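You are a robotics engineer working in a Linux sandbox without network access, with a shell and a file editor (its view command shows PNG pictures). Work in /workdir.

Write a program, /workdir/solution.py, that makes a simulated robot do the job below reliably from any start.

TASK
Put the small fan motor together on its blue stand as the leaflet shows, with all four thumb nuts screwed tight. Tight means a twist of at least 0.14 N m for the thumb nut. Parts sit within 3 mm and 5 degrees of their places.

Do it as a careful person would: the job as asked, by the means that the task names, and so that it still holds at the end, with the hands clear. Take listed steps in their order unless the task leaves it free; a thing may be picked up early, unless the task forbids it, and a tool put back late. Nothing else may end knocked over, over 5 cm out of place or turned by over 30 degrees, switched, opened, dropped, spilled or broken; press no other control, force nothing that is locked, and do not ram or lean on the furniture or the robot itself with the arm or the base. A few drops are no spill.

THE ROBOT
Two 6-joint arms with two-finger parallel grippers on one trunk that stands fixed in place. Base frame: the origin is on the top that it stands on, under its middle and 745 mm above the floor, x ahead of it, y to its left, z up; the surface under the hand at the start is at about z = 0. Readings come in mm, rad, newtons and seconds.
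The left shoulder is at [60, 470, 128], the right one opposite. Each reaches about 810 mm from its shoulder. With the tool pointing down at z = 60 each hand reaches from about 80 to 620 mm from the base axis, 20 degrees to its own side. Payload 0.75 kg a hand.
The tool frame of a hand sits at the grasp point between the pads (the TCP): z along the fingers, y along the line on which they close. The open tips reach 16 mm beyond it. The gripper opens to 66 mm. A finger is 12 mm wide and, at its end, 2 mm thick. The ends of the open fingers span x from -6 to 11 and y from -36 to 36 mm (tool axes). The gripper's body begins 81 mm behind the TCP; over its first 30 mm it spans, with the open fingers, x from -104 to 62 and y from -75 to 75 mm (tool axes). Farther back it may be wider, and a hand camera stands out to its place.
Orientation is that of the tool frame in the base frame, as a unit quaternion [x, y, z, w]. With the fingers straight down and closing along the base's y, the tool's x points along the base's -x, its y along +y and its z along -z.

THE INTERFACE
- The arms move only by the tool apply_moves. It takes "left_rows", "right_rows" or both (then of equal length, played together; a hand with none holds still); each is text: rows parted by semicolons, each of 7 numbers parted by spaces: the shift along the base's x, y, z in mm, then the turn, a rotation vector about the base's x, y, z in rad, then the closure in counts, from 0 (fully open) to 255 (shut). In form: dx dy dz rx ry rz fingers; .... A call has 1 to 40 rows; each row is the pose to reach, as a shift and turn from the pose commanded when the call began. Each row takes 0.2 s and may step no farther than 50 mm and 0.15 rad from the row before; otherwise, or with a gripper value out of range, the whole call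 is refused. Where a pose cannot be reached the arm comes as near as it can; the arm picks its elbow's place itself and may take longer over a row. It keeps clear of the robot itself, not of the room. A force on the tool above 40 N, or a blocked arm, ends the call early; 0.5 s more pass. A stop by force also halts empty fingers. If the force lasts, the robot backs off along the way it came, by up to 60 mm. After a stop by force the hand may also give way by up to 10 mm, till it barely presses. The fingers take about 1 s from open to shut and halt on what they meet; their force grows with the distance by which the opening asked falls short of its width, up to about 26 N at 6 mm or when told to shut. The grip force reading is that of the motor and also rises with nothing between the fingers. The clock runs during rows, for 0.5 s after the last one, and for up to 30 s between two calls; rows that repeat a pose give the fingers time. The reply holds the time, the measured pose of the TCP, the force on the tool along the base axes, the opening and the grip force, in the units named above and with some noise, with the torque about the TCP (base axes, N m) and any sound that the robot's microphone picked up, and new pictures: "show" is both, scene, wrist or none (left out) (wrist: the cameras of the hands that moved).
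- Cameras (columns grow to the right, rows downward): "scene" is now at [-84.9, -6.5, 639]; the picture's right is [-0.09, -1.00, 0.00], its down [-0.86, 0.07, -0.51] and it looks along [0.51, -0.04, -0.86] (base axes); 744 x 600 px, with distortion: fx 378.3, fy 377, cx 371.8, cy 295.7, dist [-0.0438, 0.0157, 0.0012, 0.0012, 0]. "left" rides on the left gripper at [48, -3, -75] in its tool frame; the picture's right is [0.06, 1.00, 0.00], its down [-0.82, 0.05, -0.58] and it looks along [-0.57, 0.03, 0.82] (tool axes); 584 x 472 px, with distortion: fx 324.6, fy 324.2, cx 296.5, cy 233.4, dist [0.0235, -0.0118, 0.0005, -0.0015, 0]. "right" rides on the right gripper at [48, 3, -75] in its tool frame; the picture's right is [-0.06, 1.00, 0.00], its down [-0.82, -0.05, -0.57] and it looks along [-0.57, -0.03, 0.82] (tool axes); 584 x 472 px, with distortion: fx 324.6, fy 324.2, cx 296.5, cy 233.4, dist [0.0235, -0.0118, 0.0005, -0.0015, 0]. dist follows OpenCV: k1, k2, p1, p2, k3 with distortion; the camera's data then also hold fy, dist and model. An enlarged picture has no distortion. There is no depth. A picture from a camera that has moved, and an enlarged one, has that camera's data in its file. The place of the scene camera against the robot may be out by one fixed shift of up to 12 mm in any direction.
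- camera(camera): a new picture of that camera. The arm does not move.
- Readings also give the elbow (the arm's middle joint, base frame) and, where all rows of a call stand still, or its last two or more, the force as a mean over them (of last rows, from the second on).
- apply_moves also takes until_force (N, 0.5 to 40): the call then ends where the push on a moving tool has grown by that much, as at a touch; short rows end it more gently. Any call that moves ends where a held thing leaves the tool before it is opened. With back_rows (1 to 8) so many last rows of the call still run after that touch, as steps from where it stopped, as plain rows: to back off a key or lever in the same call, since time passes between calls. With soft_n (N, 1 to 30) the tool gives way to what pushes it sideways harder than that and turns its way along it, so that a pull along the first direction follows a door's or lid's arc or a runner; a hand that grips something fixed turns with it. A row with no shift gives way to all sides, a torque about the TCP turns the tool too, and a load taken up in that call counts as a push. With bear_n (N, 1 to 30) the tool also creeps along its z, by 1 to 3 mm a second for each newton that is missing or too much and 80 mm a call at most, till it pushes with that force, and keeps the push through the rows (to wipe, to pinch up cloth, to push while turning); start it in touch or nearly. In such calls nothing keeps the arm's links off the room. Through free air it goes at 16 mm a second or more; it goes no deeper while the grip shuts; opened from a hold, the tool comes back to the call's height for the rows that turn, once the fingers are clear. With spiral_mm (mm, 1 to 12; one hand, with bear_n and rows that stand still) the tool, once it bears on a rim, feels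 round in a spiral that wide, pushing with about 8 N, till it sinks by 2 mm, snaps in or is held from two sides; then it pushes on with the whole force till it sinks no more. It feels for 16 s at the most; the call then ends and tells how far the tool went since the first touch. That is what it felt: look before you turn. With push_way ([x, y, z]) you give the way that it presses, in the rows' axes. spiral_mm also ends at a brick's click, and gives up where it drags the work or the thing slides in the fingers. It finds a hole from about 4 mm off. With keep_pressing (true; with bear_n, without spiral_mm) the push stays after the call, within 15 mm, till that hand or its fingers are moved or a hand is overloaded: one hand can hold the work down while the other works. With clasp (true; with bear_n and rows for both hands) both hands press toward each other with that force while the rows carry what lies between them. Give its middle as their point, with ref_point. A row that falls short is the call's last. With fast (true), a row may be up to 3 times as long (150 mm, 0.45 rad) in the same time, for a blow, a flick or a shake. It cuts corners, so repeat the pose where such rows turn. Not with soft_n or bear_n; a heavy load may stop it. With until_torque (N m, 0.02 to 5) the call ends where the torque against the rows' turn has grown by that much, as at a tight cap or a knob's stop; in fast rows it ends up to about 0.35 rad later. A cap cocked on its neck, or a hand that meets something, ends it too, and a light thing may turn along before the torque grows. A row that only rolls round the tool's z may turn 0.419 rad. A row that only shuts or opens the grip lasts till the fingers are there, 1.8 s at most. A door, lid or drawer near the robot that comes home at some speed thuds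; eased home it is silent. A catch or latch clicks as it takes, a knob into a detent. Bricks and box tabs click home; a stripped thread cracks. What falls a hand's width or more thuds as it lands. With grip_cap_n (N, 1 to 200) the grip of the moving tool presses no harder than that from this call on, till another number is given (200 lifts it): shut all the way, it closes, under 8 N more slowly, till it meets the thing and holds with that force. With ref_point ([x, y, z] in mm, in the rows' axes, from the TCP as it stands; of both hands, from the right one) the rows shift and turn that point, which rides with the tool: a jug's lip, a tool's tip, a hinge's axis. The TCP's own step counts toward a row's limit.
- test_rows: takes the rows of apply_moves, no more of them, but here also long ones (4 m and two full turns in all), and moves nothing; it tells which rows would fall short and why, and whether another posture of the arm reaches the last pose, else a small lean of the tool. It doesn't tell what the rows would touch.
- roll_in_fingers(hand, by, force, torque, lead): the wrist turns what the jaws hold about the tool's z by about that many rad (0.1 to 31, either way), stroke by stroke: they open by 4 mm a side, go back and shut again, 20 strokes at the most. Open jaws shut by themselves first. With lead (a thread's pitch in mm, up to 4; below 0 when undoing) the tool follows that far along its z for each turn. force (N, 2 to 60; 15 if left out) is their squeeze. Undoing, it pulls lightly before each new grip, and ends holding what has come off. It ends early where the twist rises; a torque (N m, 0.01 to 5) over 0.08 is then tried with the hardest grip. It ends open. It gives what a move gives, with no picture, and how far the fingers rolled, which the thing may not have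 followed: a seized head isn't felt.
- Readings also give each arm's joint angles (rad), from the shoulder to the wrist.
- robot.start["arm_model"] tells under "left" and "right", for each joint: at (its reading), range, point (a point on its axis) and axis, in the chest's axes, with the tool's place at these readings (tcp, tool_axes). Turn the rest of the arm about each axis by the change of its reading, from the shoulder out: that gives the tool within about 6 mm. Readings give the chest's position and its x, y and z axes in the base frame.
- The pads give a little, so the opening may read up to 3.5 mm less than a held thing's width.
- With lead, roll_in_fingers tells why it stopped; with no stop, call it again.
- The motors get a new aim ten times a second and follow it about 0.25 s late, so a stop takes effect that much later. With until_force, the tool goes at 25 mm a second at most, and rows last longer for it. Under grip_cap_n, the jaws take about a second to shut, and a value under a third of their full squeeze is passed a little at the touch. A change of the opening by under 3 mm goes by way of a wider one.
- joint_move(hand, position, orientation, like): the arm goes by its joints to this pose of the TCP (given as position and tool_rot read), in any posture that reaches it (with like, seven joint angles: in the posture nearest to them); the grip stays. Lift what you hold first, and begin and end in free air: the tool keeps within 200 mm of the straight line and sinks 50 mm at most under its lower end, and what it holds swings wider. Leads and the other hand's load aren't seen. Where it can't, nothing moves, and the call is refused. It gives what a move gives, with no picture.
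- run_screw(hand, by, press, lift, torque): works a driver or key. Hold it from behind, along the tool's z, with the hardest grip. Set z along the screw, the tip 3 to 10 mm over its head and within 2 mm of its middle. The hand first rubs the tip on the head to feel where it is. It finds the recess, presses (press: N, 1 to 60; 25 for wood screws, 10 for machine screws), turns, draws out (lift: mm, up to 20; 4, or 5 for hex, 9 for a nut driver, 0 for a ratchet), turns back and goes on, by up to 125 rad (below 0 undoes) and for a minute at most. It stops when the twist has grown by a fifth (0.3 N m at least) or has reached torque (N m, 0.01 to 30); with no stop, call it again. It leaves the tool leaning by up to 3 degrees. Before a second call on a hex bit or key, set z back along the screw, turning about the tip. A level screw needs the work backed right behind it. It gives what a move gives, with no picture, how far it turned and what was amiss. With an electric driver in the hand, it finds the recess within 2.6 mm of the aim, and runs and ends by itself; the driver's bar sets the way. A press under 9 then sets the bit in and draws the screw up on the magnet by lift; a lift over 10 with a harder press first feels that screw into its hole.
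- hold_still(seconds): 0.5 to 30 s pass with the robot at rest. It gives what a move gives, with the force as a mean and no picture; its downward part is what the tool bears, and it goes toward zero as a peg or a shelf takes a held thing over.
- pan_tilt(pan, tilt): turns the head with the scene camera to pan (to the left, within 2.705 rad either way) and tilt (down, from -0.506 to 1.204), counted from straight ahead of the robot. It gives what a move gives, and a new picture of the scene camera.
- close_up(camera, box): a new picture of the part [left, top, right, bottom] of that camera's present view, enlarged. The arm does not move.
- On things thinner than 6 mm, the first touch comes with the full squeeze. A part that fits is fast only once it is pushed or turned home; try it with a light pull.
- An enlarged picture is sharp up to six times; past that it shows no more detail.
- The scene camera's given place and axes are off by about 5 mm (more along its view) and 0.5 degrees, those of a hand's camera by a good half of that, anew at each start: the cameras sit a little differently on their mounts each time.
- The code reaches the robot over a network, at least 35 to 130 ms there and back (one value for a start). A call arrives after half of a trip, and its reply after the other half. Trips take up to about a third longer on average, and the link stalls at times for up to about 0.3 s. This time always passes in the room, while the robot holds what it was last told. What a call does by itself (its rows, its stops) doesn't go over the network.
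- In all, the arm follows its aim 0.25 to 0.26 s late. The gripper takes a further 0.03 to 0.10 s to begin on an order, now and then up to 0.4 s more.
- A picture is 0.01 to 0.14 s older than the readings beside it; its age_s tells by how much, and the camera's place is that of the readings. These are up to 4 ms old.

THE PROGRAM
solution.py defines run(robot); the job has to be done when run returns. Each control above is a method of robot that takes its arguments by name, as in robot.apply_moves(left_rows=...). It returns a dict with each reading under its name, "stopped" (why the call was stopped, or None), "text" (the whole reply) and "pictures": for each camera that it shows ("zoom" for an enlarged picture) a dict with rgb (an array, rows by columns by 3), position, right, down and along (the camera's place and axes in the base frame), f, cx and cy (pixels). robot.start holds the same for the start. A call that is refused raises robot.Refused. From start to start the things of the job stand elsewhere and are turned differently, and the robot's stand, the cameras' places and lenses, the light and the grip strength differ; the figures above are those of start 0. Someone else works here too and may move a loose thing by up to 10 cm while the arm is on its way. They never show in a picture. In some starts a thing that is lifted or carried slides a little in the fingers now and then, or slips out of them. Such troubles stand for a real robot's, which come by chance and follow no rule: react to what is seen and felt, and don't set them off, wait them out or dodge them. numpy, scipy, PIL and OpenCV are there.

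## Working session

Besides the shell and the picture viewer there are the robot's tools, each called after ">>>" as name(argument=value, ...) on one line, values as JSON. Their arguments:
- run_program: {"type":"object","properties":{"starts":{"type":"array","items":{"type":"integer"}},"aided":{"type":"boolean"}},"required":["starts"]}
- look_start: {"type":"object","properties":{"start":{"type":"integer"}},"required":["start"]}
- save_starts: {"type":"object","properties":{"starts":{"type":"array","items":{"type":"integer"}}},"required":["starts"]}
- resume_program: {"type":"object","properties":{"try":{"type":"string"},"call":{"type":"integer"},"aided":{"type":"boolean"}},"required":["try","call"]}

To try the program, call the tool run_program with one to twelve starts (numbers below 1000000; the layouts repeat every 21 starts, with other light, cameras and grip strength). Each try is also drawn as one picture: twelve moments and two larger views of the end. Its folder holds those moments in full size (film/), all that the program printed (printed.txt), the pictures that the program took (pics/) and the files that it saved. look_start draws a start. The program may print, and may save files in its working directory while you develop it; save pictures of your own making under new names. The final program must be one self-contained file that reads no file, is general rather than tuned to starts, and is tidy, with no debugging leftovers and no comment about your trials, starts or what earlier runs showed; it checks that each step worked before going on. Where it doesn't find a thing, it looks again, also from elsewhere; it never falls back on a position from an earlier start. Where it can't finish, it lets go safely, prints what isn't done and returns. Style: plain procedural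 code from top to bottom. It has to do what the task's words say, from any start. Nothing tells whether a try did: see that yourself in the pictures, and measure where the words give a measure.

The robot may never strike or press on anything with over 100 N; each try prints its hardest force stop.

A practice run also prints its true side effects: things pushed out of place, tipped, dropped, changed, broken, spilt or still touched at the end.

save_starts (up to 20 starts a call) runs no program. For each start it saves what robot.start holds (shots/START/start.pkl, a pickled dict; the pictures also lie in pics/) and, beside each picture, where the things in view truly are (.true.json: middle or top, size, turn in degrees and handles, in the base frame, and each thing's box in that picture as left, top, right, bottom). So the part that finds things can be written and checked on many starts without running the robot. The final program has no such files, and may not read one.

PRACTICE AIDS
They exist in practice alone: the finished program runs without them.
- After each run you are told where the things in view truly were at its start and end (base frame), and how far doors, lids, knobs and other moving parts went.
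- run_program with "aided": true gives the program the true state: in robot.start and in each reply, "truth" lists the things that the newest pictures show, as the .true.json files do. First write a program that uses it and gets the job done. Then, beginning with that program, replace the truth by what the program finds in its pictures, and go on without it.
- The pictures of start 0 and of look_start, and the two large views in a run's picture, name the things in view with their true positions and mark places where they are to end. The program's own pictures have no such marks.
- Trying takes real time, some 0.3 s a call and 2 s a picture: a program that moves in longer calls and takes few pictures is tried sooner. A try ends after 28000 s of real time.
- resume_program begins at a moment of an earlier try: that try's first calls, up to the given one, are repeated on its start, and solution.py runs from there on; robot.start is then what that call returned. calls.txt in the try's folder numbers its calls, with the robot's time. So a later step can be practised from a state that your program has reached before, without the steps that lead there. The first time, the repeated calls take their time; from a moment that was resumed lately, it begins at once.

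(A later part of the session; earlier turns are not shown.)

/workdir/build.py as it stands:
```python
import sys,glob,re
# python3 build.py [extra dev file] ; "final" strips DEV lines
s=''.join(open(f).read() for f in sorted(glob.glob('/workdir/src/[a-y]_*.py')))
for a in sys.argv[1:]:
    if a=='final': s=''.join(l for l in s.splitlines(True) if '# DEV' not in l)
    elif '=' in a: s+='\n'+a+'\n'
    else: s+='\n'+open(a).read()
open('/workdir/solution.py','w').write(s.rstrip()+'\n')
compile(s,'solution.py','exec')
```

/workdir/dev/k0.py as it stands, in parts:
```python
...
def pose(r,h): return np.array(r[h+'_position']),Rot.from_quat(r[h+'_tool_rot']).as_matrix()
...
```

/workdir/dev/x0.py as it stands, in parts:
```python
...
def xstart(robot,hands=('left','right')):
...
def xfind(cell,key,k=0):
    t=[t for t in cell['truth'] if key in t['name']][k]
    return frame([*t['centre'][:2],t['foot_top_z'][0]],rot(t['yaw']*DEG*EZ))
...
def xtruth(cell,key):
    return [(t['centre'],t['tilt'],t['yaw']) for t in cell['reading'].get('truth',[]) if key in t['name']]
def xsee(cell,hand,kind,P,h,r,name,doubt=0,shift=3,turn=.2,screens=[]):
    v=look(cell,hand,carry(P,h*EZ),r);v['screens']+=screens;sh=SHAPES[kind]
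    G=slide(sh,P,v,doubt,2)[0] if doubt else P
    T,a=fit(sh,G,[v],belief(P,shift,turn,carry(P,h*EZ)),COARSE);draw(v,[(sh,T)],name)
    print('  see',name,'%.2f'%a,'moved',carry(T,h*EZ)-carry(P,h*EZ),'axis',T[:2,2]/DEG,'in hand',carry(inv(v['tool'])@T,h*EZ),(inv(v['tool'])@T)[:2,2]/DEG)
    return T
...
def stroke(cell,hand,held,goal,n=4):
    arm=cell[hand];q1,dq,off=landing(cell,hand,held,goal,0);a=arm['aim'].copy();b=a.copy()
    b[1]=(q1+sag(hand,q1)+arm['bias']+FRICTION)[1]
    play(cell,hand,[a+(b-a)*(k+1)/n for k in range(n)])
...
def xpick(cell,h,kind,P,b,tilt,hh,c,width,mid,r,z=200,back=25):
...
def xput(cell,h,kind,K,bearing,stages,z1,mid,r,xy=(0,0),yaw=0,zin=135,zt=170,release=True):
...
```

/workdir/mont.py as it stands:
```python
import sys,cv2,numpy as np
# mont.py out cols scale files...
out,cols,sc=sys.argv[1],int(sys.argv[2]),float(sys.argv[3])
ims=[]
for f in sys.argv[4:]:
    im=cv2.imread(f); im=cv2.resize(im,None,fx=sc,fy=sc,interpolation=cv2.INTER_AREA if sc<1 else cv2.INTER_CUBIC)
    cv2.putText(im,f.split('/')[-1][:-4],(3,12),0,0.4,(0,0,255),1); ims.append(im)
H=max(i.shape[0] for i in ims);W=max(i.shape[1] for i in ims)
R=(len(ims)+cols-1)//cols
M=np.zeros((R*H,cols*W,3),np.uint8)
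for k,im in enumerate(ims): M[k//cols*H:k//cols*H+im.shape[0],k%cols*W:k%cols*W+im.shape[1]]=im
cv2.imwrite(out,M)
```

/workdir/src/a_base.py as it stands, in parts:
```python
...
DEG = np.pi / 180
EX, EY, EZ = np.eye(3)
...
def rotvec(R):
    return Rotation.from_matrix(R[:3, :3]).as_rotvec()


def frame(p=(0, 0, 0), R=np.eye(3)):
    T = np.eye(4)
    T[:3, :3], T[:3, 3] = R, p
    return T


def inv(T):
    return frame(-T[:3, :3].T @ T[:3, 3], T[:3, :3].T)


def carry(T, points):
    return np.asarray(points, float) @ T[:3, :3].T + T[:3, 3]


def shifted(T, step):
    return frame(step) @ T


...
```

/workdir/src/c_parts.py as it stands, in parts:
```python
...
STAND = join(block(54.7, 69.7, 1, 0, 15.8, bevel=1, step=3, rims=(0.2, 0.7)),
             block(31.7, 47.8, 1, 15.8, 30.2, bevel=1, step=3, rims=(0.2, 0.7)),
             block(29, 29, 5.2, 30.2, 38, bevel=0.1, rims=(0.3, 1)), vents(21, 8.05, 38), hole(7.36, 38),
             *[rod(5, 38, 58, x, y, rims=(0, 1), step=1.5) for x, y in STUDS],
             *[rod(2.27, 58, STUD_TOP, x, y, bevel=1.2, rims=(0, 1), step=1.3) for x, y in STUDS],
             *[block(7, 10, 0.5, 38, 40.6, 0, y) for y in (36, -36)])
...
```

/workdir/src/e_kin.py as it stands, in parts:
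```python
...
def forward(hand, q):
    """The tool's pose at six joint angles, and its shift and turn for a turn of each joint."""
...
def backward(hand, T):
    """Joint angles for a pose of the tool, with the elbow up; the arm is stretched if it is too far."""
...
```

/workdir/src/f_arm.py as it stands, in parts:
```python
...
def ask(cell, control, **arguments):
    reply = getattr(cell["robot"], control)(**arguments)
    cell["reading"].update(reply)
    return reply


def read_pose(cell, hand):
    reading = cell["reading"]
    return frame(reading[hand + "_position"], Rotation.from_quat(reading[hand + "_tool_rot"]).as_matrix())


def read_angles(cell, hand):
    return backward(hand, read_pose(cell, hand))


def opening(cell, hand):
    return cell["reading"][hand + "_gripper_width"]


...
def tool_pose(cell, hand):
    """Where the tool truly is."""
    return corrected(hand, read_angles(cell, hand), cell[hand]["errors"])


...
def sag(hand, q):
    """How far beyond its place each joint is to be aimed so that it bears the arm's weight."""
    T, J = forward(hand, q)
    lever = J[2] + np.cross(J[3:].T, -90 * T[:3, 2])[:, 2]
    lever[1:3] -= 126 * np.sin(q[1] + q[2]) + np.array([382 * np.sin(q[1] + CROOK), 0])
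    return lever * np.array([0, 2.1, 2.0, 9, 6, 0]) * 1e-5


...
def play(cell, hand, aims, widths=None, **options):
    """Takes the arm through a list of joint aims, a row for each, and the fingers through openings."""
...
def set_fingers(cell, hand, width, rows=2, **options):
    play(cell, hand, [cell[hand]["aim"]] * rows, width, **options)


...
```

>>> run_program(starts=[0,21,42], aided=true)

```text
start 0: the program crashed; ended at 63 s after 26 calls; force stops 0; side effects: motor nut is still touched; picture: runs/016_start0/film.png
truly, at the start (base frame, mm): bronze bush middle [421.0, 113.0, 16.0], turned 125.0 degrees; felt oil ring middle [482.0, 20.0, 14.0], turned -1.0 degrees; bronze bush middle [459.0, 61.0, 16.0], turned 116.0 degrees; felt oil ring middle [261.0, 268.0, 14.0], turned -3.0 degrees; copper wound stator middle [278.0, 175.0, 26.0], turned 3.0 degrees; rotor middle [178.0, -207.0, 59.0], turned 99.0 degrees; shaft spacer middle [452.0, 359.0, 5.0], turned 79.0 degrees; end bell middle [101.0, 72.0, 9.0], turned 11.0 degrees; round vented cover middle [479.0, -285.0, 19.0], turned -72.0 degrees; thumb nut middle [275.0, 90.0, 20.0], turned 87.0 degrees; thumb nut middle [489.0, -110.0, 20.0], turned 100.0 degrees; thumb nut middle [292.0, -235.0, 20.0], turned -117.0 degrees; thumb nut middle [446.0, -29.0, 20.0], turned 162.0 degrees; motor stand middle [353.0, 20.0, 68.0], turned -90.0 degrees; motor parts board middle [363.0, 20.0, 13.0], turned -90.0 degrees; motor leaflet middle [621.0, 17.0, 133.0], turned -93.0 degrees
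truly, at the end (base frame, mm): bronze bush middle [421.0, 113.0, 16.0], turned 125.0 degrees; felt oil ring middle [482.0, 20.0, 14.0], turned -1.0 degrees; bronze bush middle [459.0, 61.0, 16.0], turned 116.0 degrees; felt oil ring middle [261.0, 268.0, 14.0], turned -3.0 degrees; copper wound stator middle [278.0, 175.0, 26.0], turned 3.0 degrees; rotor middle [178.0, -207.0, 59.0], turned 99.0 degrees; shaft spacer middle [452.0, 359.0, 5.0], turned 79.0 degrees; end bell middle [101.0, 72.0, 9.0], turned 11.0 degrees; round vented cover middle [479.0, -285.0, 19.0], turned -72.0 degrees; thumb nut middle [329.0, 44.0, 135.0], turned -179.0 degrees; thumb nut middle [489.0, -110.0, 20.0], turned 100.0 degrees; thumb nut middle [292.0, -235.0, 20.0], turned -117.0 degrees; thumb nut middle [446.0, -29.0, 20.0], turned 162.0 degrees; motor stand middle [353.0, 20.0, 68.0], turned -90.0 degrees; motor parts board middle [363.0, 20.0, 13.0], turned -90.0 degrees; motor leaflet middle [621.0, 17.0, 133.0], turned -93.0 degrees
stand left 0.8 [-1.83 -1.46  0.54] [-1.49  1.85  2.12]
stand left 0.8 [0.98 0.67 0.83] [-0.14 -0.31  0.26]
stand left 0.8 [-0.97  0.54 -0.3 ] [ 0.08 -0.09 -0.05]
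stand left 0.79 [-0.25 -0.18 -0.03] [0.08 0.05 0.02]
[ 15.81  -1.53  -4.7  -37.02   9.89 -16.05   2.38  -0.28  -1.86  -0.01  -0.1   -0.05   0.38  -1.66  -1.02]
  see table 0.67 moved [0.65 0.8  0.18] axis [-0.41 -0.28] in hand [ 1.2  -0.04 39.12] [-0.31 -0.07]
    steady 1 [-0.31 -0.54] [-1.11 -0.5  -0.08]
at grasp [ 1.7  -1.52  9.65]
   shut w 18.4 gf 25.9 F [-5.6, 8.8, 13.0] M [-1.31, -1.13, 0.25] t 46.8 []
  see up 0.64 moved [0.46 0.9  0.01] axis [ 0.32 -0.84] in hand [ 1.69 -0.21 24.46] [-0.01  0.86]
   over [-23.83  24.71 137.54] [-0.25  0.09] 171.1 lag [-3. -6.  7.  0. -4.  2.] F [2.7, -3.8, 1.6] w 18.4
   hover [-23.65  24.29 126.04] [-0.15  0.04] 171.2 lag [-2.  5.  8.  5. -2. -1.] F [1.5, -1.5, 1.2] w 18.4
   relaxed [-24.61  24.22 125.44] [-0.04 -0.  ] 171.0 lag [-0.  1. -3.  0.  2. -0.] F [-2.3, 1.2, -1.6] w 18.4
  stand 0.77 [-0.17  0.21 -0.18]
  see hover 0.67 moved [-0.2   0.15  0.44] axis [-0.32  0.9 ] in hand [ 1.95 -0.24 24.01] [0.82 1.3 ]
    steady 1 [-0.22 -0.43] [-0.16 -0.11  0.04]
Traceback (most recent call last):
  File "solution.py", line 781, in run
    K=xput(cell,h,'nut',K,-45,[118],114,12,18,xy=(-24,24),zin=135,zt=190,release=False);xsave(cell,'s5');print(time.time()-t0)
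  File "solution.py", line 765, in xput
    steady(cell,h,K,shifted(at(z0),d),.5,yaw);stroke(cell,h,K,shifted(at(z0-7),d));where(cell,h,K,'stroke')
                                              ~~~~~~^^^^^^^^^^^^^^^^^^^^^^^^^^^^^^
  File "solution.py", line 733, in stroke
    play(cell,hand,[a+(b-a)*(k+1)/n for k in range(n)])
    ~~~~^^^^^^^^^^^^^^^^^^^^^^^^^^^^^^^^^^^^^^^^^^^^^^^
  File "solution.py", line 533, in play
    raise RuntimeError("the %s arm was stopped: %s" % (hand, reply["stopped"]))
RuntimeError: the left arm was stopped: stopped in row 4 (left hand): the held thing left the tool; the commanded pose is now the measured one

start 21: the program ran to its end; ended at 342 s after 43 calls; force stops 0; side effects: motor nut is still touched; picture: runs/016_start21/film.png
truly, at the start (base frame, mm): bronze bush middle [421.0, 113.0, 16.0], turned 125.0 degrees; felt oil ring middle [482.0, 20.0, 14.0], turned -1.0 degrees; bronze bush middle [459.0, 61.0, 16.0], turned 116.0 degrees; felt oil ring middle [261.0, 268.0, 14.0], turned -3.0 degrees; copper wound stator middle [278.0, 175.0, 26.0], turned 3.0 degrees; rotor middle [178.0, -207.0, 59.0], turned 99.0 degrees; shaft spacer middle [452.0, 359.0, 5.0], turned 79.0 degrees; end bell middle [101.0, 72.0, 9.0], turned 11.0 degrees; round vented cover middle [479.0, -285.0, 19.0], turned -72.0 degrees; thumb nut middle [275.0, 90.0, 20.0], turned 87.0 degrees; thumb nut middle [489.0, -110.0, 20.0], turned 100.0 degrees; thumb nut middle [292.0, -235.0, 20.0], turned -117.0 degrees; thumb nut middle [446.0, -29.0, 20.0], turned 162.0 degrees; motor stand middle [353.0, 20.0, 68.0], turned -90.0 degrees; motor parts board middle [363.0, 20.0, 13.0], turned -90.0 degrees; motor leaflet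 middle [621.0, 17.0, 133.0], turned -93.0 degrees
truly, at the end (base frame, mm): bronze bush middle [421.0, 113.0, 16.0], turned 125.0 degrees; felt oil ring middle [261.0, 268.0, 14.0], turned -3.0 degrees; copper wound stator middle [278.0, 175.0, 26.0], turned 3.0 degrees; rotor middle [178.0, -207.0, 59.0], turned 99.0 degrees; shaft spacer middle [452.0, 359.0, 5.0], turned 79.0 degrees; end bell middle [101.0, 72.0, 9.0], turned 11.0 degrees; round vented cover middle [479.0, -285.0, 19.0], turned -71.0 degrees; thumb nut middle [329.0, 45.0, 131.0], turned -55.0 degrees; thumb nut middle [489.0, -110.0, 20.0], turned 100.0 degrees; thumb nut middle [292.0, -235.0, 20.0], turned -117.0 degrees; thumb nut middle [446.0, -29.0, 20.0], turned 162.0 degrees; motor stand middle [352.0, 21.0, 68.0], turned -90.0 degrees; motor parts board middle [363.0, 20.0, 13.0], turned -90.0 degrees; motor leaflet middle [621.0, 17.0, 133.0], turned -93.0 degrees
   -3.  -20. 2198.] F [1.2, -1.8, -0.6] w 30.0
    w 30.0 gf 0.2 F [1.2, -1.8, -0.6] M [0.01, 0.01, -0.01] t 122.9 []
  see roll 0.70 moved [-1.23 -0.16  4.1 ] axis [-1.96  0.03] in hand [ 0.02 -0.07 18.76] [-1.58  0.72]
[-23.16  24.33 115.31] [([329.0, 44.0, 134.0], 0, -175.0), ([489.0, -110.0, 20.0], 0, 100.0), ([292.0, -235.0, 20.0], 0, -117.0), ([446.0, -29.0, 20.0], 0, 162.0)] 126.28919053077698
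['fingers rolled: 6.283', 'strokes: 6']
   rolled [-22.06  24.56  99.54] [-2.26  0.95] 47.5 lag [   4.    9.  -16.  -11.   17. 2163.] F [0.9, -2.0, -0.5] w 30.9
    w 30.9 gf 0.0 F [0.9, -2.0, -0.5] M [-0.01, 0.01, 0.05] t 169.0 []
  see roll 0.66 moved [-0.83 -0.18 14.55] axis [-2.18 -0.59] in hand [0.34 0.21 8.32] [-2.38  1.31]
[-22.91  24.7  114.1 ] [([329.0, 44.0, 134.0], 0, -174.0), ([489.0, -110.0, 20.0], 0, 100.0), ([292.0, -235.0, 20.0], 0, -117.0), ([446.0, -29.0, 20.0], 0, 162.0)] 164.93256258964539
['fingers rolled: 8.482', 'strokes: 6']
   rolled [-22.66  22.57  88.41] [-1.51  2.48] 9.9 lag [   6.    3.  -42.  -19.   48. 2823.] F [-1.8, 1.6, -0.9] w 50.8
    w 50.8 gf 0.1 F [-1.8, 1.6, -0.9] M [-0.07, -0.1, 0.03] t 231.9 []
  see roll 0.21 moved [-3.94 -3.57  3.25] axis [-1.44  1.72] in hand [-0.71  4.92 19.72] [-1.76  0.43]
[-26.62  19.16  91.66] [([329.0, 44.0, 133.0], 0, 62.0), ([489.0, -110.0, 20.0], 0, 100.0), ([292.0, -235.0, 20.0], 0, -117.0), ([446.0, -29.0, 20.0], 0, 162.0)] 212.46317720413208
['fingers rolled: 8.395', 'strokes: 8']
   rolled [-22.27  23.05  89.1 ] [-1.31  2.04] 11.6 lag [   7.   -4.  -29.  -19.   33. 2795.] F [-0.9, 1.7, -0.5] w 25.8
    w 25.8 gf 0.0 F [-0.9, 1.7, -0.5] M [-0.06, -0.05, -0.01] t 294.1 []
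  see roll 0.24 moved [-4.31  6.55  0.01] axis [-0.5   1.06] in hand [-5.42 -4.26 22.79] [-1.01  0.33]
[-26.75  29.8   89.11] [([329.0, 44.0, 132.0], 0, -55.0), ([489.0, -110.0, 20.0], 0, 100.0), ([292.0, -235.0, 20.0], 0, -117.0), ([446.0, -29.0, 20.0], 0, 162.0)] 264.19419169425964
['fingers rolled: 6.283', 'strokes: 3', 'stopped: the grip shut on nothing']
   rolled [-25.34  24.07  75.31] [2.34 0.05] -167.3 lag [   7.   -7.  -69.  -19.   81. -367.] F [-1.3, 0.9, 3.1] w 11.2
    w 11.2 gf 20.5 F [-1.3, 0.9, 3.1] M [0.05, 0.01, 0.02] t 341.8 []
  see roll 0.24 moved [-2.48  2.33 -6.5 ] axis [2.5 2.2] in hand [ 4.44  1.18 29.35] [-1.44  1.81]
[-27.86  25.95  68.81] [([329.0, 45.0, 131.0], 0, -55.0), ([489.0, -110.0, 20.0], 0, 100.0), ([292.0, -235.0, 20.0], 0, -117.0), ([446.0, -29.0, 20.0], 0, 162.0)] 301.4706394672394

start 42: the program ran to its end; ended at 156 s after 65 calls; force stops 0; side effects: motor nut is still touched; picture: runs/016_start42/film.png
truly, at the start (base frame, mm): bronze bush middle [421.0, 113.0, 16.0], turned 125.0 degrees; felt oil ring middle [482.0, 20.0, 14.0], turned -1.0 degrees; bronze bush middle [459.0, 61.0, 16.0], turned 116.0 degrees; felt oil ring middle [261.0, 268.0, 14.0], turned -3.0 degrees; copper wound stator middle [278.0, 175.0, 26.0], turned 3.0 degrees; rotor middle [178.0, -207.0, 59.0], turned 99.0 degrees; shaft spacer middle [452.0, 359.0, 5.0], turned 79.0 degrees; end bell middle [101.0, 72.0, 9.0], turned 11.0 degrees; round vented cover middle [479.0, -285.0, 19.0], turned -72.0 degrees; thumb nut middle [275.0, 90.0, 20.0], turned 87.0 degrees; thumb nut middle [489.0, -110.0, 20.0], turned 100.0 degrees; thumb nut middle [292.0, -235.0, 20.0], turned -117.0 degrees; thumb nut middle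 [446.0, -29.0, 20.0], turned 162.0 degrees; motor stand middle [353.0, 20.0, 68.0], turned -90.0 degrees; motor parts board middle [363.0, 20.0, 13.0], turned -90.0 degrees; yellow t-shirt middle [311.0, 558.0, 32.0], its own corners (two of the hem, then the upper outer ends) [[290.0, 615.0, 1.0], [337.0, 565.0, 1.0], [301.0, 452.0, 4.0], [275.0, 530.0, 1.0]], the middle of its top edge [278.0, 543.0, 59.0], 18% lying open
truly, at the end (base frame, mm): bronze bush middle [421.0, 113.0, 16.0], turned 125.0 degrees; felt oil ring middle [482.0, 20.0, 14.0], turned -1.0 degrees; bronze bush middle [459.0, 61.0, 16.0], turned 116.0 degrees; felt oil ring middle [261.0, 268.0, 14.0], turned -3.0 degrees; copper wound stator middle [278.0, 175.0, 26.0], turned 3.0 degrees; rotor middle [178.0, -207.0, 59.0], turned 99.0 degrees; shaft spacer middle [452.0, 359.0, 5.0], turned 79.0 degrees; end bell middle [101.0, 72.0, 9.0], turned 11.0 degrees; round vented cover middle [479.0, -285.0, 19.0], turned -71.0 degrees; thumb nut middle [329.0, 44.0, 133.0], turned -61.0 degrees; thumb nut middle [489.0, -110.0, 20.0], turned 100.0 degrees; thumb nut middle [292.0, -235.0, 20.0], turned -117.0 degrees; thumb nut middle [446.0, -29.0, 20.0], turned 162.0 degrees; motor stand middle [353.0, 20.0, 68.0], turned -90.0 degrees; motor parts board middle [363.0, 20.0, 13.0], turned -90.0 degrees; motor leaflet middle [621.0, 17.0, 133.0], turned -93.0 degrees
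 29.0), ([489.0, -110.0, 20.0], 0, 100.0), ([292.0, -235.0, 20.0], 0, -117.0), ([446.0, -29.0, 20.0], 0, 162.0)] 90.58492159843445
   regrip [-24.57  24.03 112.86] [-0.49 -3.01] -65.2 lag [ 0. 15. -2.  0. -2.  2.] F [-3.2, 6.7, 1.7] w 18.8
   rolled [-25.18  25.7  112.51] [ 0.46 -0.3 ] 157.7 lag [ 1. 13. -1. -1. -2. -3.] F [-0.5, 0.6, 4.7] w 18.8
    w 18.8 gf 25.7 F [-0.5, 0.6, 4.7] M [0.13, 0.02, 0.04] t 97.3 []
   rolled [-23.49  25.11 112.19] [ 1.66 -3.07] 20.5 lag [ 0. 11.  2.  1. -5. -9.] F [-0.3, 1.6, 1.7] w 18.3
    w 18.3 gf 26.2 F [-0.3, 1.6, 1.7] M [0.1, 0.0, 0.01] t 101.5 []
  see roll 0.75 moved [-0.65 -0.26  2.52] axis [-2.03  0.4 ] in hand [ 0.63  0.25 21.79] [-3.15 -1.61]
[-23.37  24.12 114.69] [([329.0, 44.0, 134.0], 0, 119.0), ([489.0, -110.0, 20.0], 0, 100.0), ([292.0, -235.0, 20.0], 0, -117.0), ([446.0, -29.0, 20.0], 0, 162.0)] 112.88330030441284
   regrip [-24.45  24.02 111.19] [-0.52 -3.33] -65.2 lag [-1. 15.  1.  4. -4.  1.] F [-2.0, 2.9, 5.3] w 18.5
   rolled [-25.42  26.2  110.65] [ 0.38 -0.65] 158.1 lag [ -1.  17.  -4.   3.  -2. -12.] F [-2.3, 4.5, 1.7] w 18.2
    w 18.2 gf 25.8 F [-2.3, 4.5, 1.7] M [0.05, -0.12, 0.05] t 118.3 []
   rolled [-23.57  25.06 109.8 ] [ 1.64 -3.19] 20.3 lag [-1. 15. -4.  2.  0. -8.] F [-1.0, -0.1, 4.0] w 18.2
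    w 18.2 gf 26.1 F [-1.0, -0.1, 4.0] M [0.15, 0.07, 0.01] t 122.5 []
  see roll 0.75 moved [-0.81 -0.24  4.16] axis [-1.97  0.49] in hand [ 0.44  0.22 20.14] [-3.13 -1.82]
[-23.62  24.05 113.95] [([329.0, 44.0, 134.0], 0, -151.0), ([489.0, -110.0, 20.0], 0, 100.0), ([292.0, -235.0, 20.0], 0, -117.0), ([446.0, -29.0, 20.0], 0, 162.0)] 134.01590585708618
   regrip [-24.81  24.4  110.26] [-0.27 -3.28] -65.3 lag [ 0. 18. -4. -1. -2.  4.] F [-3.6, 5.5, 1.2] w 18.7
   rolled [-25.4   25.78 109.62] [ 0.5  -0.45] 157.9 lag [ 0. 19. -8. -0.  4. -8.] F [-3.8, 4.4, 2.6] w 18.6
    w 18.6 gf 26.0 F [-3.8, 4.4, 2.6] M [0.02, -0.06, 0.03] t 139.5 []
   rolled [-23.73  25.05 109.11] [ 1.74 -3.32] 20.3 lag [-1. 14. -2.  2. -2. -8.] F [-0.2, 1.2, 5.5] w 18.6
    w 18.6 gf 25.5 F [-0.2, 1.2, 5.5] M [0.0, -0.03, 0.01] t 143.7 []
  see roll 0.75 moved [-0.49 -0.38  4.34] axis [-1.99  0.51] in hand [ 0.77  0.26 19.96] [-3.28 -1.93]
[-23.44  23.86 113.42] [([329.0, 44.0, 133.0], 0, -62.0), ([489.0, -110.0, 20.0], 0, 100.0), ([292.0, -235.0, 20.0], 0, -117.0), ([446.0, -29.0, 20.0], 0, 162.0)] 156.4888780117035
   regrip [-24.85  23.13 107.77] [-0.36 -3.35] -65.3 lag [-2. 14. -4.  1.  3.  2.] F [-0.7, 0.6, 2.5] w 18.5
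```

```bash
cd /workdir; python3 mont.py view/a.png 8 0.28 $(for d in runs/016*; do ls $d/d*.jpg | grep -v stand| tail -8; done)
```

```text
(no output)
```

View /workdir/view/a.png

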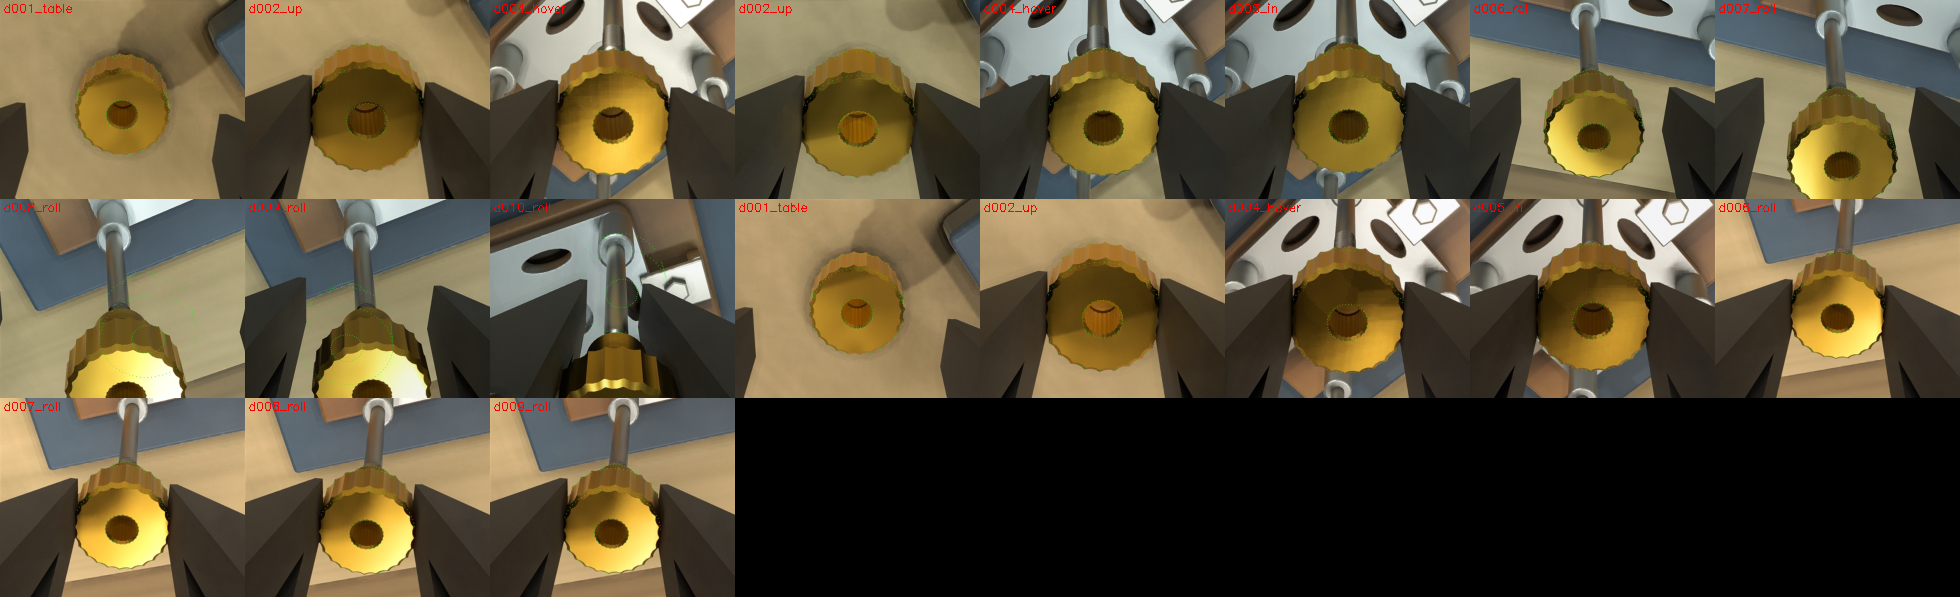

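```bash
cd /workdir
python3 - <<'E'
s=open('/workdir/src/f_arm.py').read()
s=s.replace('''    return backward(hand, read_pose(cell, hand))
''','''    """The joints' coarse readings, refined by the reading of the tool's pose."""
    q = np.delete(cell["reading"][hand + "_joint angles"], 2)
    (T, J), read = forward(hand, q), read_pose(cell, hand)
    noise = np.diag([100.0] * 3 + [1.5] * 3) ** 2
    return q + J.T @ np.linalg.solve(J @ J.T + noise, np.r_[(read - T)[:3, 3], rotvec(read @ inv(T))])
''')
open('/workdir/src/f_arm.py','w').write(s)
E
cat > dev/x1.py <<'E'
def extra(r): return [l for l in r['text'].split('\n') if not l.startswith(('left_','right_','chest','head','time','left joints','right joints'))]
def run(robot):
    var=int(os.getcwd().split('start')[-1])//21;t0=time.time()
    cell=xstart(robot,('right',));h='right';S=cell['stand'];xy=(24,-24) if var else (-24,-24)
    K=xpick(cell,h,'nut',xfind(cell,'nut',2),56*DEG,4 if var else 0,17.5,(0.5,0,(8,8,3)[var]),36,12,18)
    K=xput(cell,h,'nut',K,56,[117],116,12,18,xy=xy,zin=127,zt=185,release=False);print(time.time()-t0)
    arm=cell[h]
    def roll(to,w,step=.4,**kw):
        a=arm['aim'].copy();n=int(abs(to-a[5])/step)+1
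        play(cell,h,[a+np.eye(6)[5]*(to-a[5])*(k+1)/n for k in range(n)],w,**kw)
    def tell(s):
        r=cell['reading'];q=read_angles(cell,h);T=inv(S)@tool_pose(cell,h)
        print(s,'%.2f'%q[5],T[:3,3],'lag',np.round((arm['aim']-q-sag(h,q)-arm['bias'])*1000),'Mz',r[h+'_torque'][2],'w',opening(cell,h),r[h+'_finger_force'],extra(r))
    roll(2.7,0,.25);tell('first')
    stroke(cell,h,K,shifted(tool_pose(cell,h)@K,5*EZ))
    for k in range(22):
        set_fingers(cell,h,25,1);roll(-2.7,25);set_fingers(cell,h,0,2);roll(2.7,0);tell(k)
        if k%3==0: P=xsee(cell,h,'nut',frame(carry(S,[*xy,115-.68*k])),12,22,'roll',3,(.3,.3,5),.01);print((inv(S)@P)[:3,3],[t for t in xtruth(cell,'nut') if t[0][2]>50],'%.0f'%(time.time()-t0),cell['reading']['time'])
        a=arm['aim'].copy();a[1]+=.68/560;play(cell,h,[a])
        if abs(cell['reading'][h+'_torque'][2])>.12: break
    for k in range(2):
        set_fingers(cell,h,25,1);roll(-.3,25);set_fingers(cell,h,0,2);tell('grip');ask(cell,'camera',camera=h);print([t for t in xtruth(cell,'nut') if t[0][2]>50])
        for to in (-.28,-.26,-.24,-.2,-.1,.1,.4):
            roll(to,0,.05);tell(to)
        ask(cell,'camera',camera=h);print([t for t in xtruth(cell,'nut') if t[0][2]>50])
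    print(' '*3000)
E
python3 build.py dev/x0.py dev/x1.py
```

```text
(no output)
```

>>> run_program(starts=[0,21,42], aided=true)

```text
start 0: the program crashed; ended at 156 s after 74 calls; force stops 0; side effects: none; picture: runs/017_start0/film.png
truly, at the start (base frame, mm): bronze bush middle [421.0, 113.0, 16.0], turned 125.0 degrees; felt oil ring middle [482.0, 20.0, 14.0], turned -1.0 degrees; bronze bush middle [459.0, 61.0, 16.0], turned 116.0 degrees; felt oil ring middle [261.0, 268.0, 14.0], turned -3.0 degrees; copper wound stator middle [278.0, 175.0, 26.0], turned 3.0 degrees; rotor middle [178.0, -207.0, 59.0], turned 99.0 degrees; shaft spacer middle [452.0, 359.0, 5.0], turned 79.0 degrees; end bell middle [101.0, 72.0, 9.0], turned 11.0 degrees; round vented cover middle [479.0, -285.0, 19.0], turned -72.0 degrees; thumb nut middle [275.0, 90.0, 20.0], turned 87.0 degrees; thumb nut middle [489.0, -110.0, 20.0], turned 100.0 degrees; thumb nut middle [292.0, -235.0, 20.0], turned -117.0 degrees; thumb nut middle [446.0, -29.0, 20.0], turned 162.0 degrees; motor stand middle [353.0, 20.0, 68.0], turned -90.0 degrees; motor parts board middle [363.0, 20.0, 13.0], turned -90.0 degrees; motor leaflet middle [621.0, 17.0, 133.0], turned -93.0 degrees
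truly, at the end (base frame, mm): bronze bush middle [421.0, 113.0, 16.0], turned 125.0 degrees; felt oil ring middle [482.0, 20.0, 14.0], turned -1.0 degrees; bronze bush middle [459.0, 61.0, 16.0], turned 116.0 degrees; felt oil ring middle [261.0, 268.0, 14.0], turned -3.0 degrees; copper wound stator middle [278.0, 175.0, 26.0], turned 3.0 degrees; rotor middle [178.0, -207.0, 59.0], turned 99.0 degrees; shaft spacer middle [452.0, 359.0, 5.0], turned 79.0 degrees; end bell middle [101.0, 72.0, 9.0], turned 11.0 degrees; round vented cover middle [479.0, -285.0, 19.0], turned -71.0 degrees; thumb nut middle [275.0, 90.0, 20.0], turned 87.0 degrees; thumb nut middle [489.0, -110.0, 20.0], turned 100.0 degrees; thumb nut middle [328.0, -3.0, 130.0], turned -116.0 degrees; thumb nut middle [446.0, -29.0, 20.0], turned 162.0 degrees; motor stand middle [352.0, 20.0, 68.0], turned -91.0 degrees; motor parts board middle [363.0, 20.0, 13.0], turned -90.0 degrees; yellow t-shirt middle [311.0, 558.0, 32.0], its own corners (two of the hem, then the upper outer ends) [[290.0, 615.0, 1.0], [337.0, 565.0, 1.0], [301.0, 452.0, 4.0], [275.0, 530.0, 1.0]], the middle of its top edge [278.0, 543.0, 59.0], 18% lying open
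57] -115.0 lag [-1. 23.  1. -0. -0.  0.] F [0.8, -0.2, 5.4] w 18.5
   down [-24.44 -24.04 116.19] [0.06 0.24] -115.5 lag [ -2. -16.  17.  -2. -11.  -1.] F [4.1, 8.0, 3.2] w 18.5
   stroke [-24.29 -24.04 116.1 ] [-0.06  0.19] -115.5 lag [-2. 23. 12. -0. -7. -1.] F [-1.3, -2.0, 7.6] w 18.4
  see in 0.70 moved [-0.33 -0.46 -0.08] axis [0.83 1.29] in hand [ 1.06  0.24 13.09] [-0.88  0.21]
47.16755795478821
first 2.69 [-24.1  -24.35 140.57] lag [-2. 23. 10. -1. -9.  6.] Mz 0.0 w 18.4 26.4 []
0 2.69 [-24.39 -24.47 138.99] lag [-2.  6. -3. -1.  1.  4.] Mz 0.0 w 19.0 25.7 []
  see roll 0.58 moved [-0.27  0.24 -0.37] axis [ 0.14 -0.76] in hand [ 0.85  0.23 12.35] [-1.37 -0.43]
[-24.3  -23.6  114.64] [([329.0, -4.0, 134.0], 0, 153.0)] 61 86.2
1 2.69 [-24.19 -24.07 138.28] lag [-2.  6. -3. -1.  2.  4.] Mz -0.01 w 19.1 26.0 []
2 2.69 [-24.28 -24.7  141.4 ] lag [-1.  9.  4. -2. -6.  7.] Mz 0.05 w 18.6 26.0 []
3 2.69 [-24.21 -24.19 138.38] lag [-2.  7. -1. -0.  0.  5.] Mz 0.08 w 18.7 25.8 []
  see roll 0.51 moved [-0.07  0.14 -0.61] axis [ 0.06 -0.45] in hand [ 0.5   0.27 14.03] [-1.1  -0.51]
[-24.08 -23.76 112.35] [([329.0, -4.0, 132.0], 0, -49.0)] 90 115.9
4 2.69 [-24.22 -23.73 138.47] lag [-3.  7.  3. -0. -1.  7.] Mz 0.01 w 18.9 26.2 []
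5 2.69 [-24.2  -23.4  136.87] lag [-3.  6.  1. -0.  2.  8.] Mz 0.03 w 18.8 25.7 []
6 2.68 [-24.2  -24.98 134.27] lag [-2.  4. -3.  2. -2. 17.] Mz 0.1 w 18.8 26.4 []
  see roll 0.53 moved [-0.09  0.08 -0.38] axis [ 0.08 -0.7 ] in hand [ 1.31  0.25 11.7 ] [-1.93 -0.72]
[-24.11 -23.77 110.54] [([329.0, -4.0, 130.0], 0, -115.0)] 116 146.2
Traceback (most recent call last):
  File "solution.py", line 795, in run
    set_fingers(cell,h,25,1);roll(-2.7,25);set_fingers(cell,h,0,2);roll(2.7,0);tell(k)
                                                                   ~~~~^^^^^^^
  File "solution.py", line 788, in roll
    play(cell,h,[a+np.eye(6)[5]*(to-a[5])*(k+1)/n for k in range(n)],w,**kw)
    ~~~~^^^^^^^^^^^^^^^^^^^^^^^^^^^^^^^^^^^^^^^^^^^^^^^^^^^^^^^^^^^^^^^^^^^^
  File "solution.py", line 537, in play
    raise RuntimeError("the %s arm was stopped: %s" % (hand, reply["stopped"]))
RuntimeError: the right arm was stopped: stopped in row 14 (right hand): the held thing left the tool; the commanded pose is now the measured one

start 21: the program ran to its end; ended at 170 s after 94 calls; force stops 0; side effects: motor nut is still touched; picture: runs/017_start21/film.png
truly, at the start (base frame, mm): bronze bush middle [421.0, 113.0, 16.0], turned 125.0 degrees; felt oil ring middle [482.0, 20.0, 14.0], turned -1.0 degrees; bronze bush middle [459.0, 61.0, 16.0], turned 116.0 degrees; felt oil ring middle [261.0, 268.0, 14.0], turned -3.0 degrees; copper wound stator middle [278.0, 175.0, 26.0], turned 3.0 degrees; rotor middle [178.0, -207.0, 59.0], turned 99.0 degrees; shaft spacer middle [452.0, 359.0, 5.0], turned 79.0 degrees; end bell middle [101.0, 72.0, 9.0], turned 11.0 degrees; round vented cover middle [479.0, -285.0, 19.0], turned -72.0 degrees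; thumb nut middle [275.0, 90.0, 20.0], turned 87.0 degrees; thumb nut middle [489.0, -110.0, 20.0], turned 100.0 degrees; thumb nut middle [292.0, -235.0, 20.0], turned -117.0 degrees; thumb nut middle [446.0, -29.0, 20.0], turned 162.0 degrees; motor stand middle [353.0, 20.0, 68.0], turned -90.0 degrees; motor parts board middle [363.0, 20.0, 13.0], turned -90.0 degrees; motor leaflet middle [621.0, 17.0, 133.0], turned -93.0 degrees
truly, at the end (base frame, mm): bronze bush middle [421.0, 113.0, 16.0], turned 125.0 degrees; felt oil ring middle [482.0, 20.0, 14.0], turned -1.0 degrees; bronze bush middle [459.0, 61.0, 16.0], turned 116.0 degrees; felt oil ring middle [261.0, 268.0, 14.0], turned -3.0 degrees; copper wound stator middle [278.0, 175.0, 26.0], turned 3.0 degrees; rotor middle [178.0, -207.0, 59.0], turned 99.0 degrees; shaft spacer middle [452.0, 359.0, 5.0], turned 79.0 degrees; end bell middle [101.0, 72.0, 9.0], turned 11.0 degrees; round vented cover middle [479.0, -285.0, 19.0], turned -71.0 degrees; thumb nut middle [275.0, 90.0, 20.0], turned 87.0 degrees; thumb nut middle [489.0, -110.0, 20.0], turned 100.0 degrees; thumb nut middle [379.0, -6.0, 130.0], turned -105.0 degrees; thumb nut middle [446.0, -29.0, 20.0], turned 162.0 degrees; motor stand middle [356.0, 18.0, 68.0], turned -91.0 degrees; motor parts board middle [363.0, 20.0, 13.0], turned -90.0 degrees; motor leaflet middle [621.0, 17.0, 133.0], turned -93.0 degrees

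start 42: the program crashed; ended at 164 s after 77 calls; force stops 0; side effects: motor nut is still touched; picture: runs/017_start42/film.png
truly, at the start (base frame, mm): bronze bush middle [421.0, 113.0, 16.0], turned 125.0 degrees; felt oil ring middle [482.0, 20.0, 14.0], turned -1.0 degrees; bronze bush middle [459.0, 61.0, 16.0], turned 116.0 degrees; felt oil ring middle [261.0, 268.0, 14.0], turned -3.0 degrees; copper wound stator middle [278.0, 175.0, 26.0], turned 3.0 degrees; rotor middle [178.0, -207.0, 59.0], turned 99.0 degrees; shaft spacer middle [452.0, 359.0, 5.0], turned 79.0 degrees; end bell middle [101.0, 72.0, 9.0], turned 11.0 degrees; round vented cover middle [479.0, -285.0, 19.0], turned -72.0 degrees; thumb nut middle [275.0, 90.0, 20.0], turned 87.0 degrees; thumb nut middle [489.0, -110.0, 20.0], turned 100.0 degrees; thumb nut middle [292.0, -235.0, 20.0], turned -117.0 degrees; thumb nut middle [446.0, -29.0, 20.0], turned 162.0 degrees; motor stand middle [353.0, 20.0, 68.0], turned -90.0 degrees; motor parts board middle [363.0, 20.0, 13.0], turned -90.0 degrees; yellow t-shirt middle [311.0, 558.0, 32.0], its own corners (two of the hem, then the upper outer ends) [[290.0, 615.0, 1.0], [337.0, 565.0, 1.0], [301.0, 452.0, 4.0], [275.0, 530.0, 1.0]], the middle of its top edge [278.0, 543.0, 59.0], 18% lying open
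truly, at the end (base frame, mm): bronze bush middle [421.0, 113.0, 16.0], turned 125.0 degrees; felt oil ring middle [482.0, 20.0, 14.0], turned -1.0 degrees; bronze bush middle [459.0, 61.0, 16.0], turned 116.0 degrees; felt oil ring middle [261.0, 268.0, 14.0], turned -3.0 degrees; copper wound stator middle [278.0, 175.0, 26.0], turned 3.0 degrees; rotor middle [178.0, -207.0, 59.0], turned 99.0 degrees; shaft spacer middle [452.0, 359.0, 5.0], turned 79.0 degrees; end bell middle [101.0, 72.0, 9.0], turned 11.0 degrees; round vented cover middle [479.0, -285.0, 19.0], turned -71.0 degrees; thumb nut middle [275.0, 90.0, 20.0], turned 87.0 degrees; thumb nut middle [489.0, -110.0, 20.0], turned 100.0 degrees; thumb nut middle [395.0, 3.0, 130.0], turned -106.0 degrees; thumb nut middle [446.0, -29.0, 20.0], turned 162.0 degrees; motor stand middle [368.0, 22.0, 68.0], turned -80.0 degrees; motor parts board middle [363.0, 20.0, 13.0], turned -90.0 degrees; motor leaflet middle [621.0, 17.0, 133.0], turned -93.0 degrees
] F [-1.4, -2.5, -2.1] w 17.1
  stand 0.75 [-0.36  0.48  0.45]
  see hover 0.68 moved [-0.07 -0.12  0.4 ] axis [0.02 0.46] in hand [-0.11  0.15  5.17] [-3.72  0.28]
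    steady 8 [ 0.12 -0.24] [ 0.78 -0.37  1.98]
   stroke [ 23.24 -24.27 115.79] [0.62 1.16] -119.2 lag [ 0. 20.  6. -0. -7.  3.] F [-0.2, -0.6, 7.6] w 16.9
   down [ 23.33 -24.1  115.76] [0.11 0.23] -117.5 lag [ -4. -15.  14.   4.  -9.  -9.] F [3.7, 7.7, 2.7] w 16.9
   stroke [ 23.41 -24.08 115.75] [ 0.15 -0.14] -117.1 lag [-2. 27. -0. -1.  3. -0.] F [-0.3, -1.6, 5.4] w 16.9
  see in 0.72 moved [-0.18 -0.24  0.66] axis [1.09 1.39] in hand [0.14 0.17 4.49] [-5.51  0.35]
62.1192741394043
first 2.69 [ 23.88 -23.27 131.9 ] lag [-3. 19. 10.  0.  1. 11.] Mz 0.01 w 16.7 25.7 []
0 2.69 [ 24.01 -25.54 127.99] lag [-1.  2. -2.  3.  1. 13.] Mz 0.03 w 16.1 26.0 []
  see roll 0.61 moved [ 0.11 -0.1   0.94] axis [ 0.24 -0.74] in hand [ 1.45 -0.04  0.12] [2.2  1.54]
[ 24.06 -23.94 115.94] [([377.0, -5.0, 134.0], 0, 155.0)] 77 105.4
1 2.69 [ 24.17 -24.91 127.79] lag [-1.  1.  2.  2.  1. 12.] Mz 0.0 w 16.2 25.9 []
2 2.69 [ 24.3  -24.77 128.49] lag [-2.  5. -2.  3.  5. 12.] Mz 0.05 w 16.4 25.5 []
3 2.69 [ 24.3  -25.45 127.49] lag [-1.  7. -6.  3.  6. 13.] Mz 0.03 w 16.2 25.8 []
  see roll 0.62 moved [ 0.51 -0.38  1.15] axis [ 0.05 -0.76] in hand [1.01 0.08 1.43] [2.24 1.42]
[ 24.5  -24.22 114.12] [([378.0, -5.0, 132.0], 0, -50.0)] 104 134.2
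4 2.69 [ 24.   -25.45 126.81] lag [-1.  4. -1.  2.  1. 13.] Mz 0.02 w 16.2 25.6 []
5 2.69 [ 24.   -25.26 124.1 ] lag [-1.  1. -2.  3.  2. 11.] Mz 0.03 w 15.4 26.0 []
6 2.69 [ 39.24 -38.58 128.6 ] lag [ 31.  15. -10.  11.  -2.   9.] Mz 0.03 w 0.0 20.4 []
  see roll 0.20 moved [ 0.26 -0.16 -5.79] axis [ 0.08 -0.11] in hand [ 11.79 -17.08  11.54] [2.31 1.6 ]
[ 24.24 -24.14 105.13] [([395.0, 3.0, 130.0], 0, -106.0)] 130 163.1
Traceback (most recent call last):
  File "solution.py", line 797, in run
    a=arm['aim'].copy();a[1]+=.68/560;play(cell,h,[a])
                                      ~~~~^^^^^^^^^^^^
  File "solution.py", line 537, in play
    raise RuntimeError("the %s arm was stopped: %s" % (hand, reply["stopped"]))
RuntimeError: the right arm was stopped: stopped in row 1 (right hand): the held thing left the tool; the commanded pose is now the measured one
```

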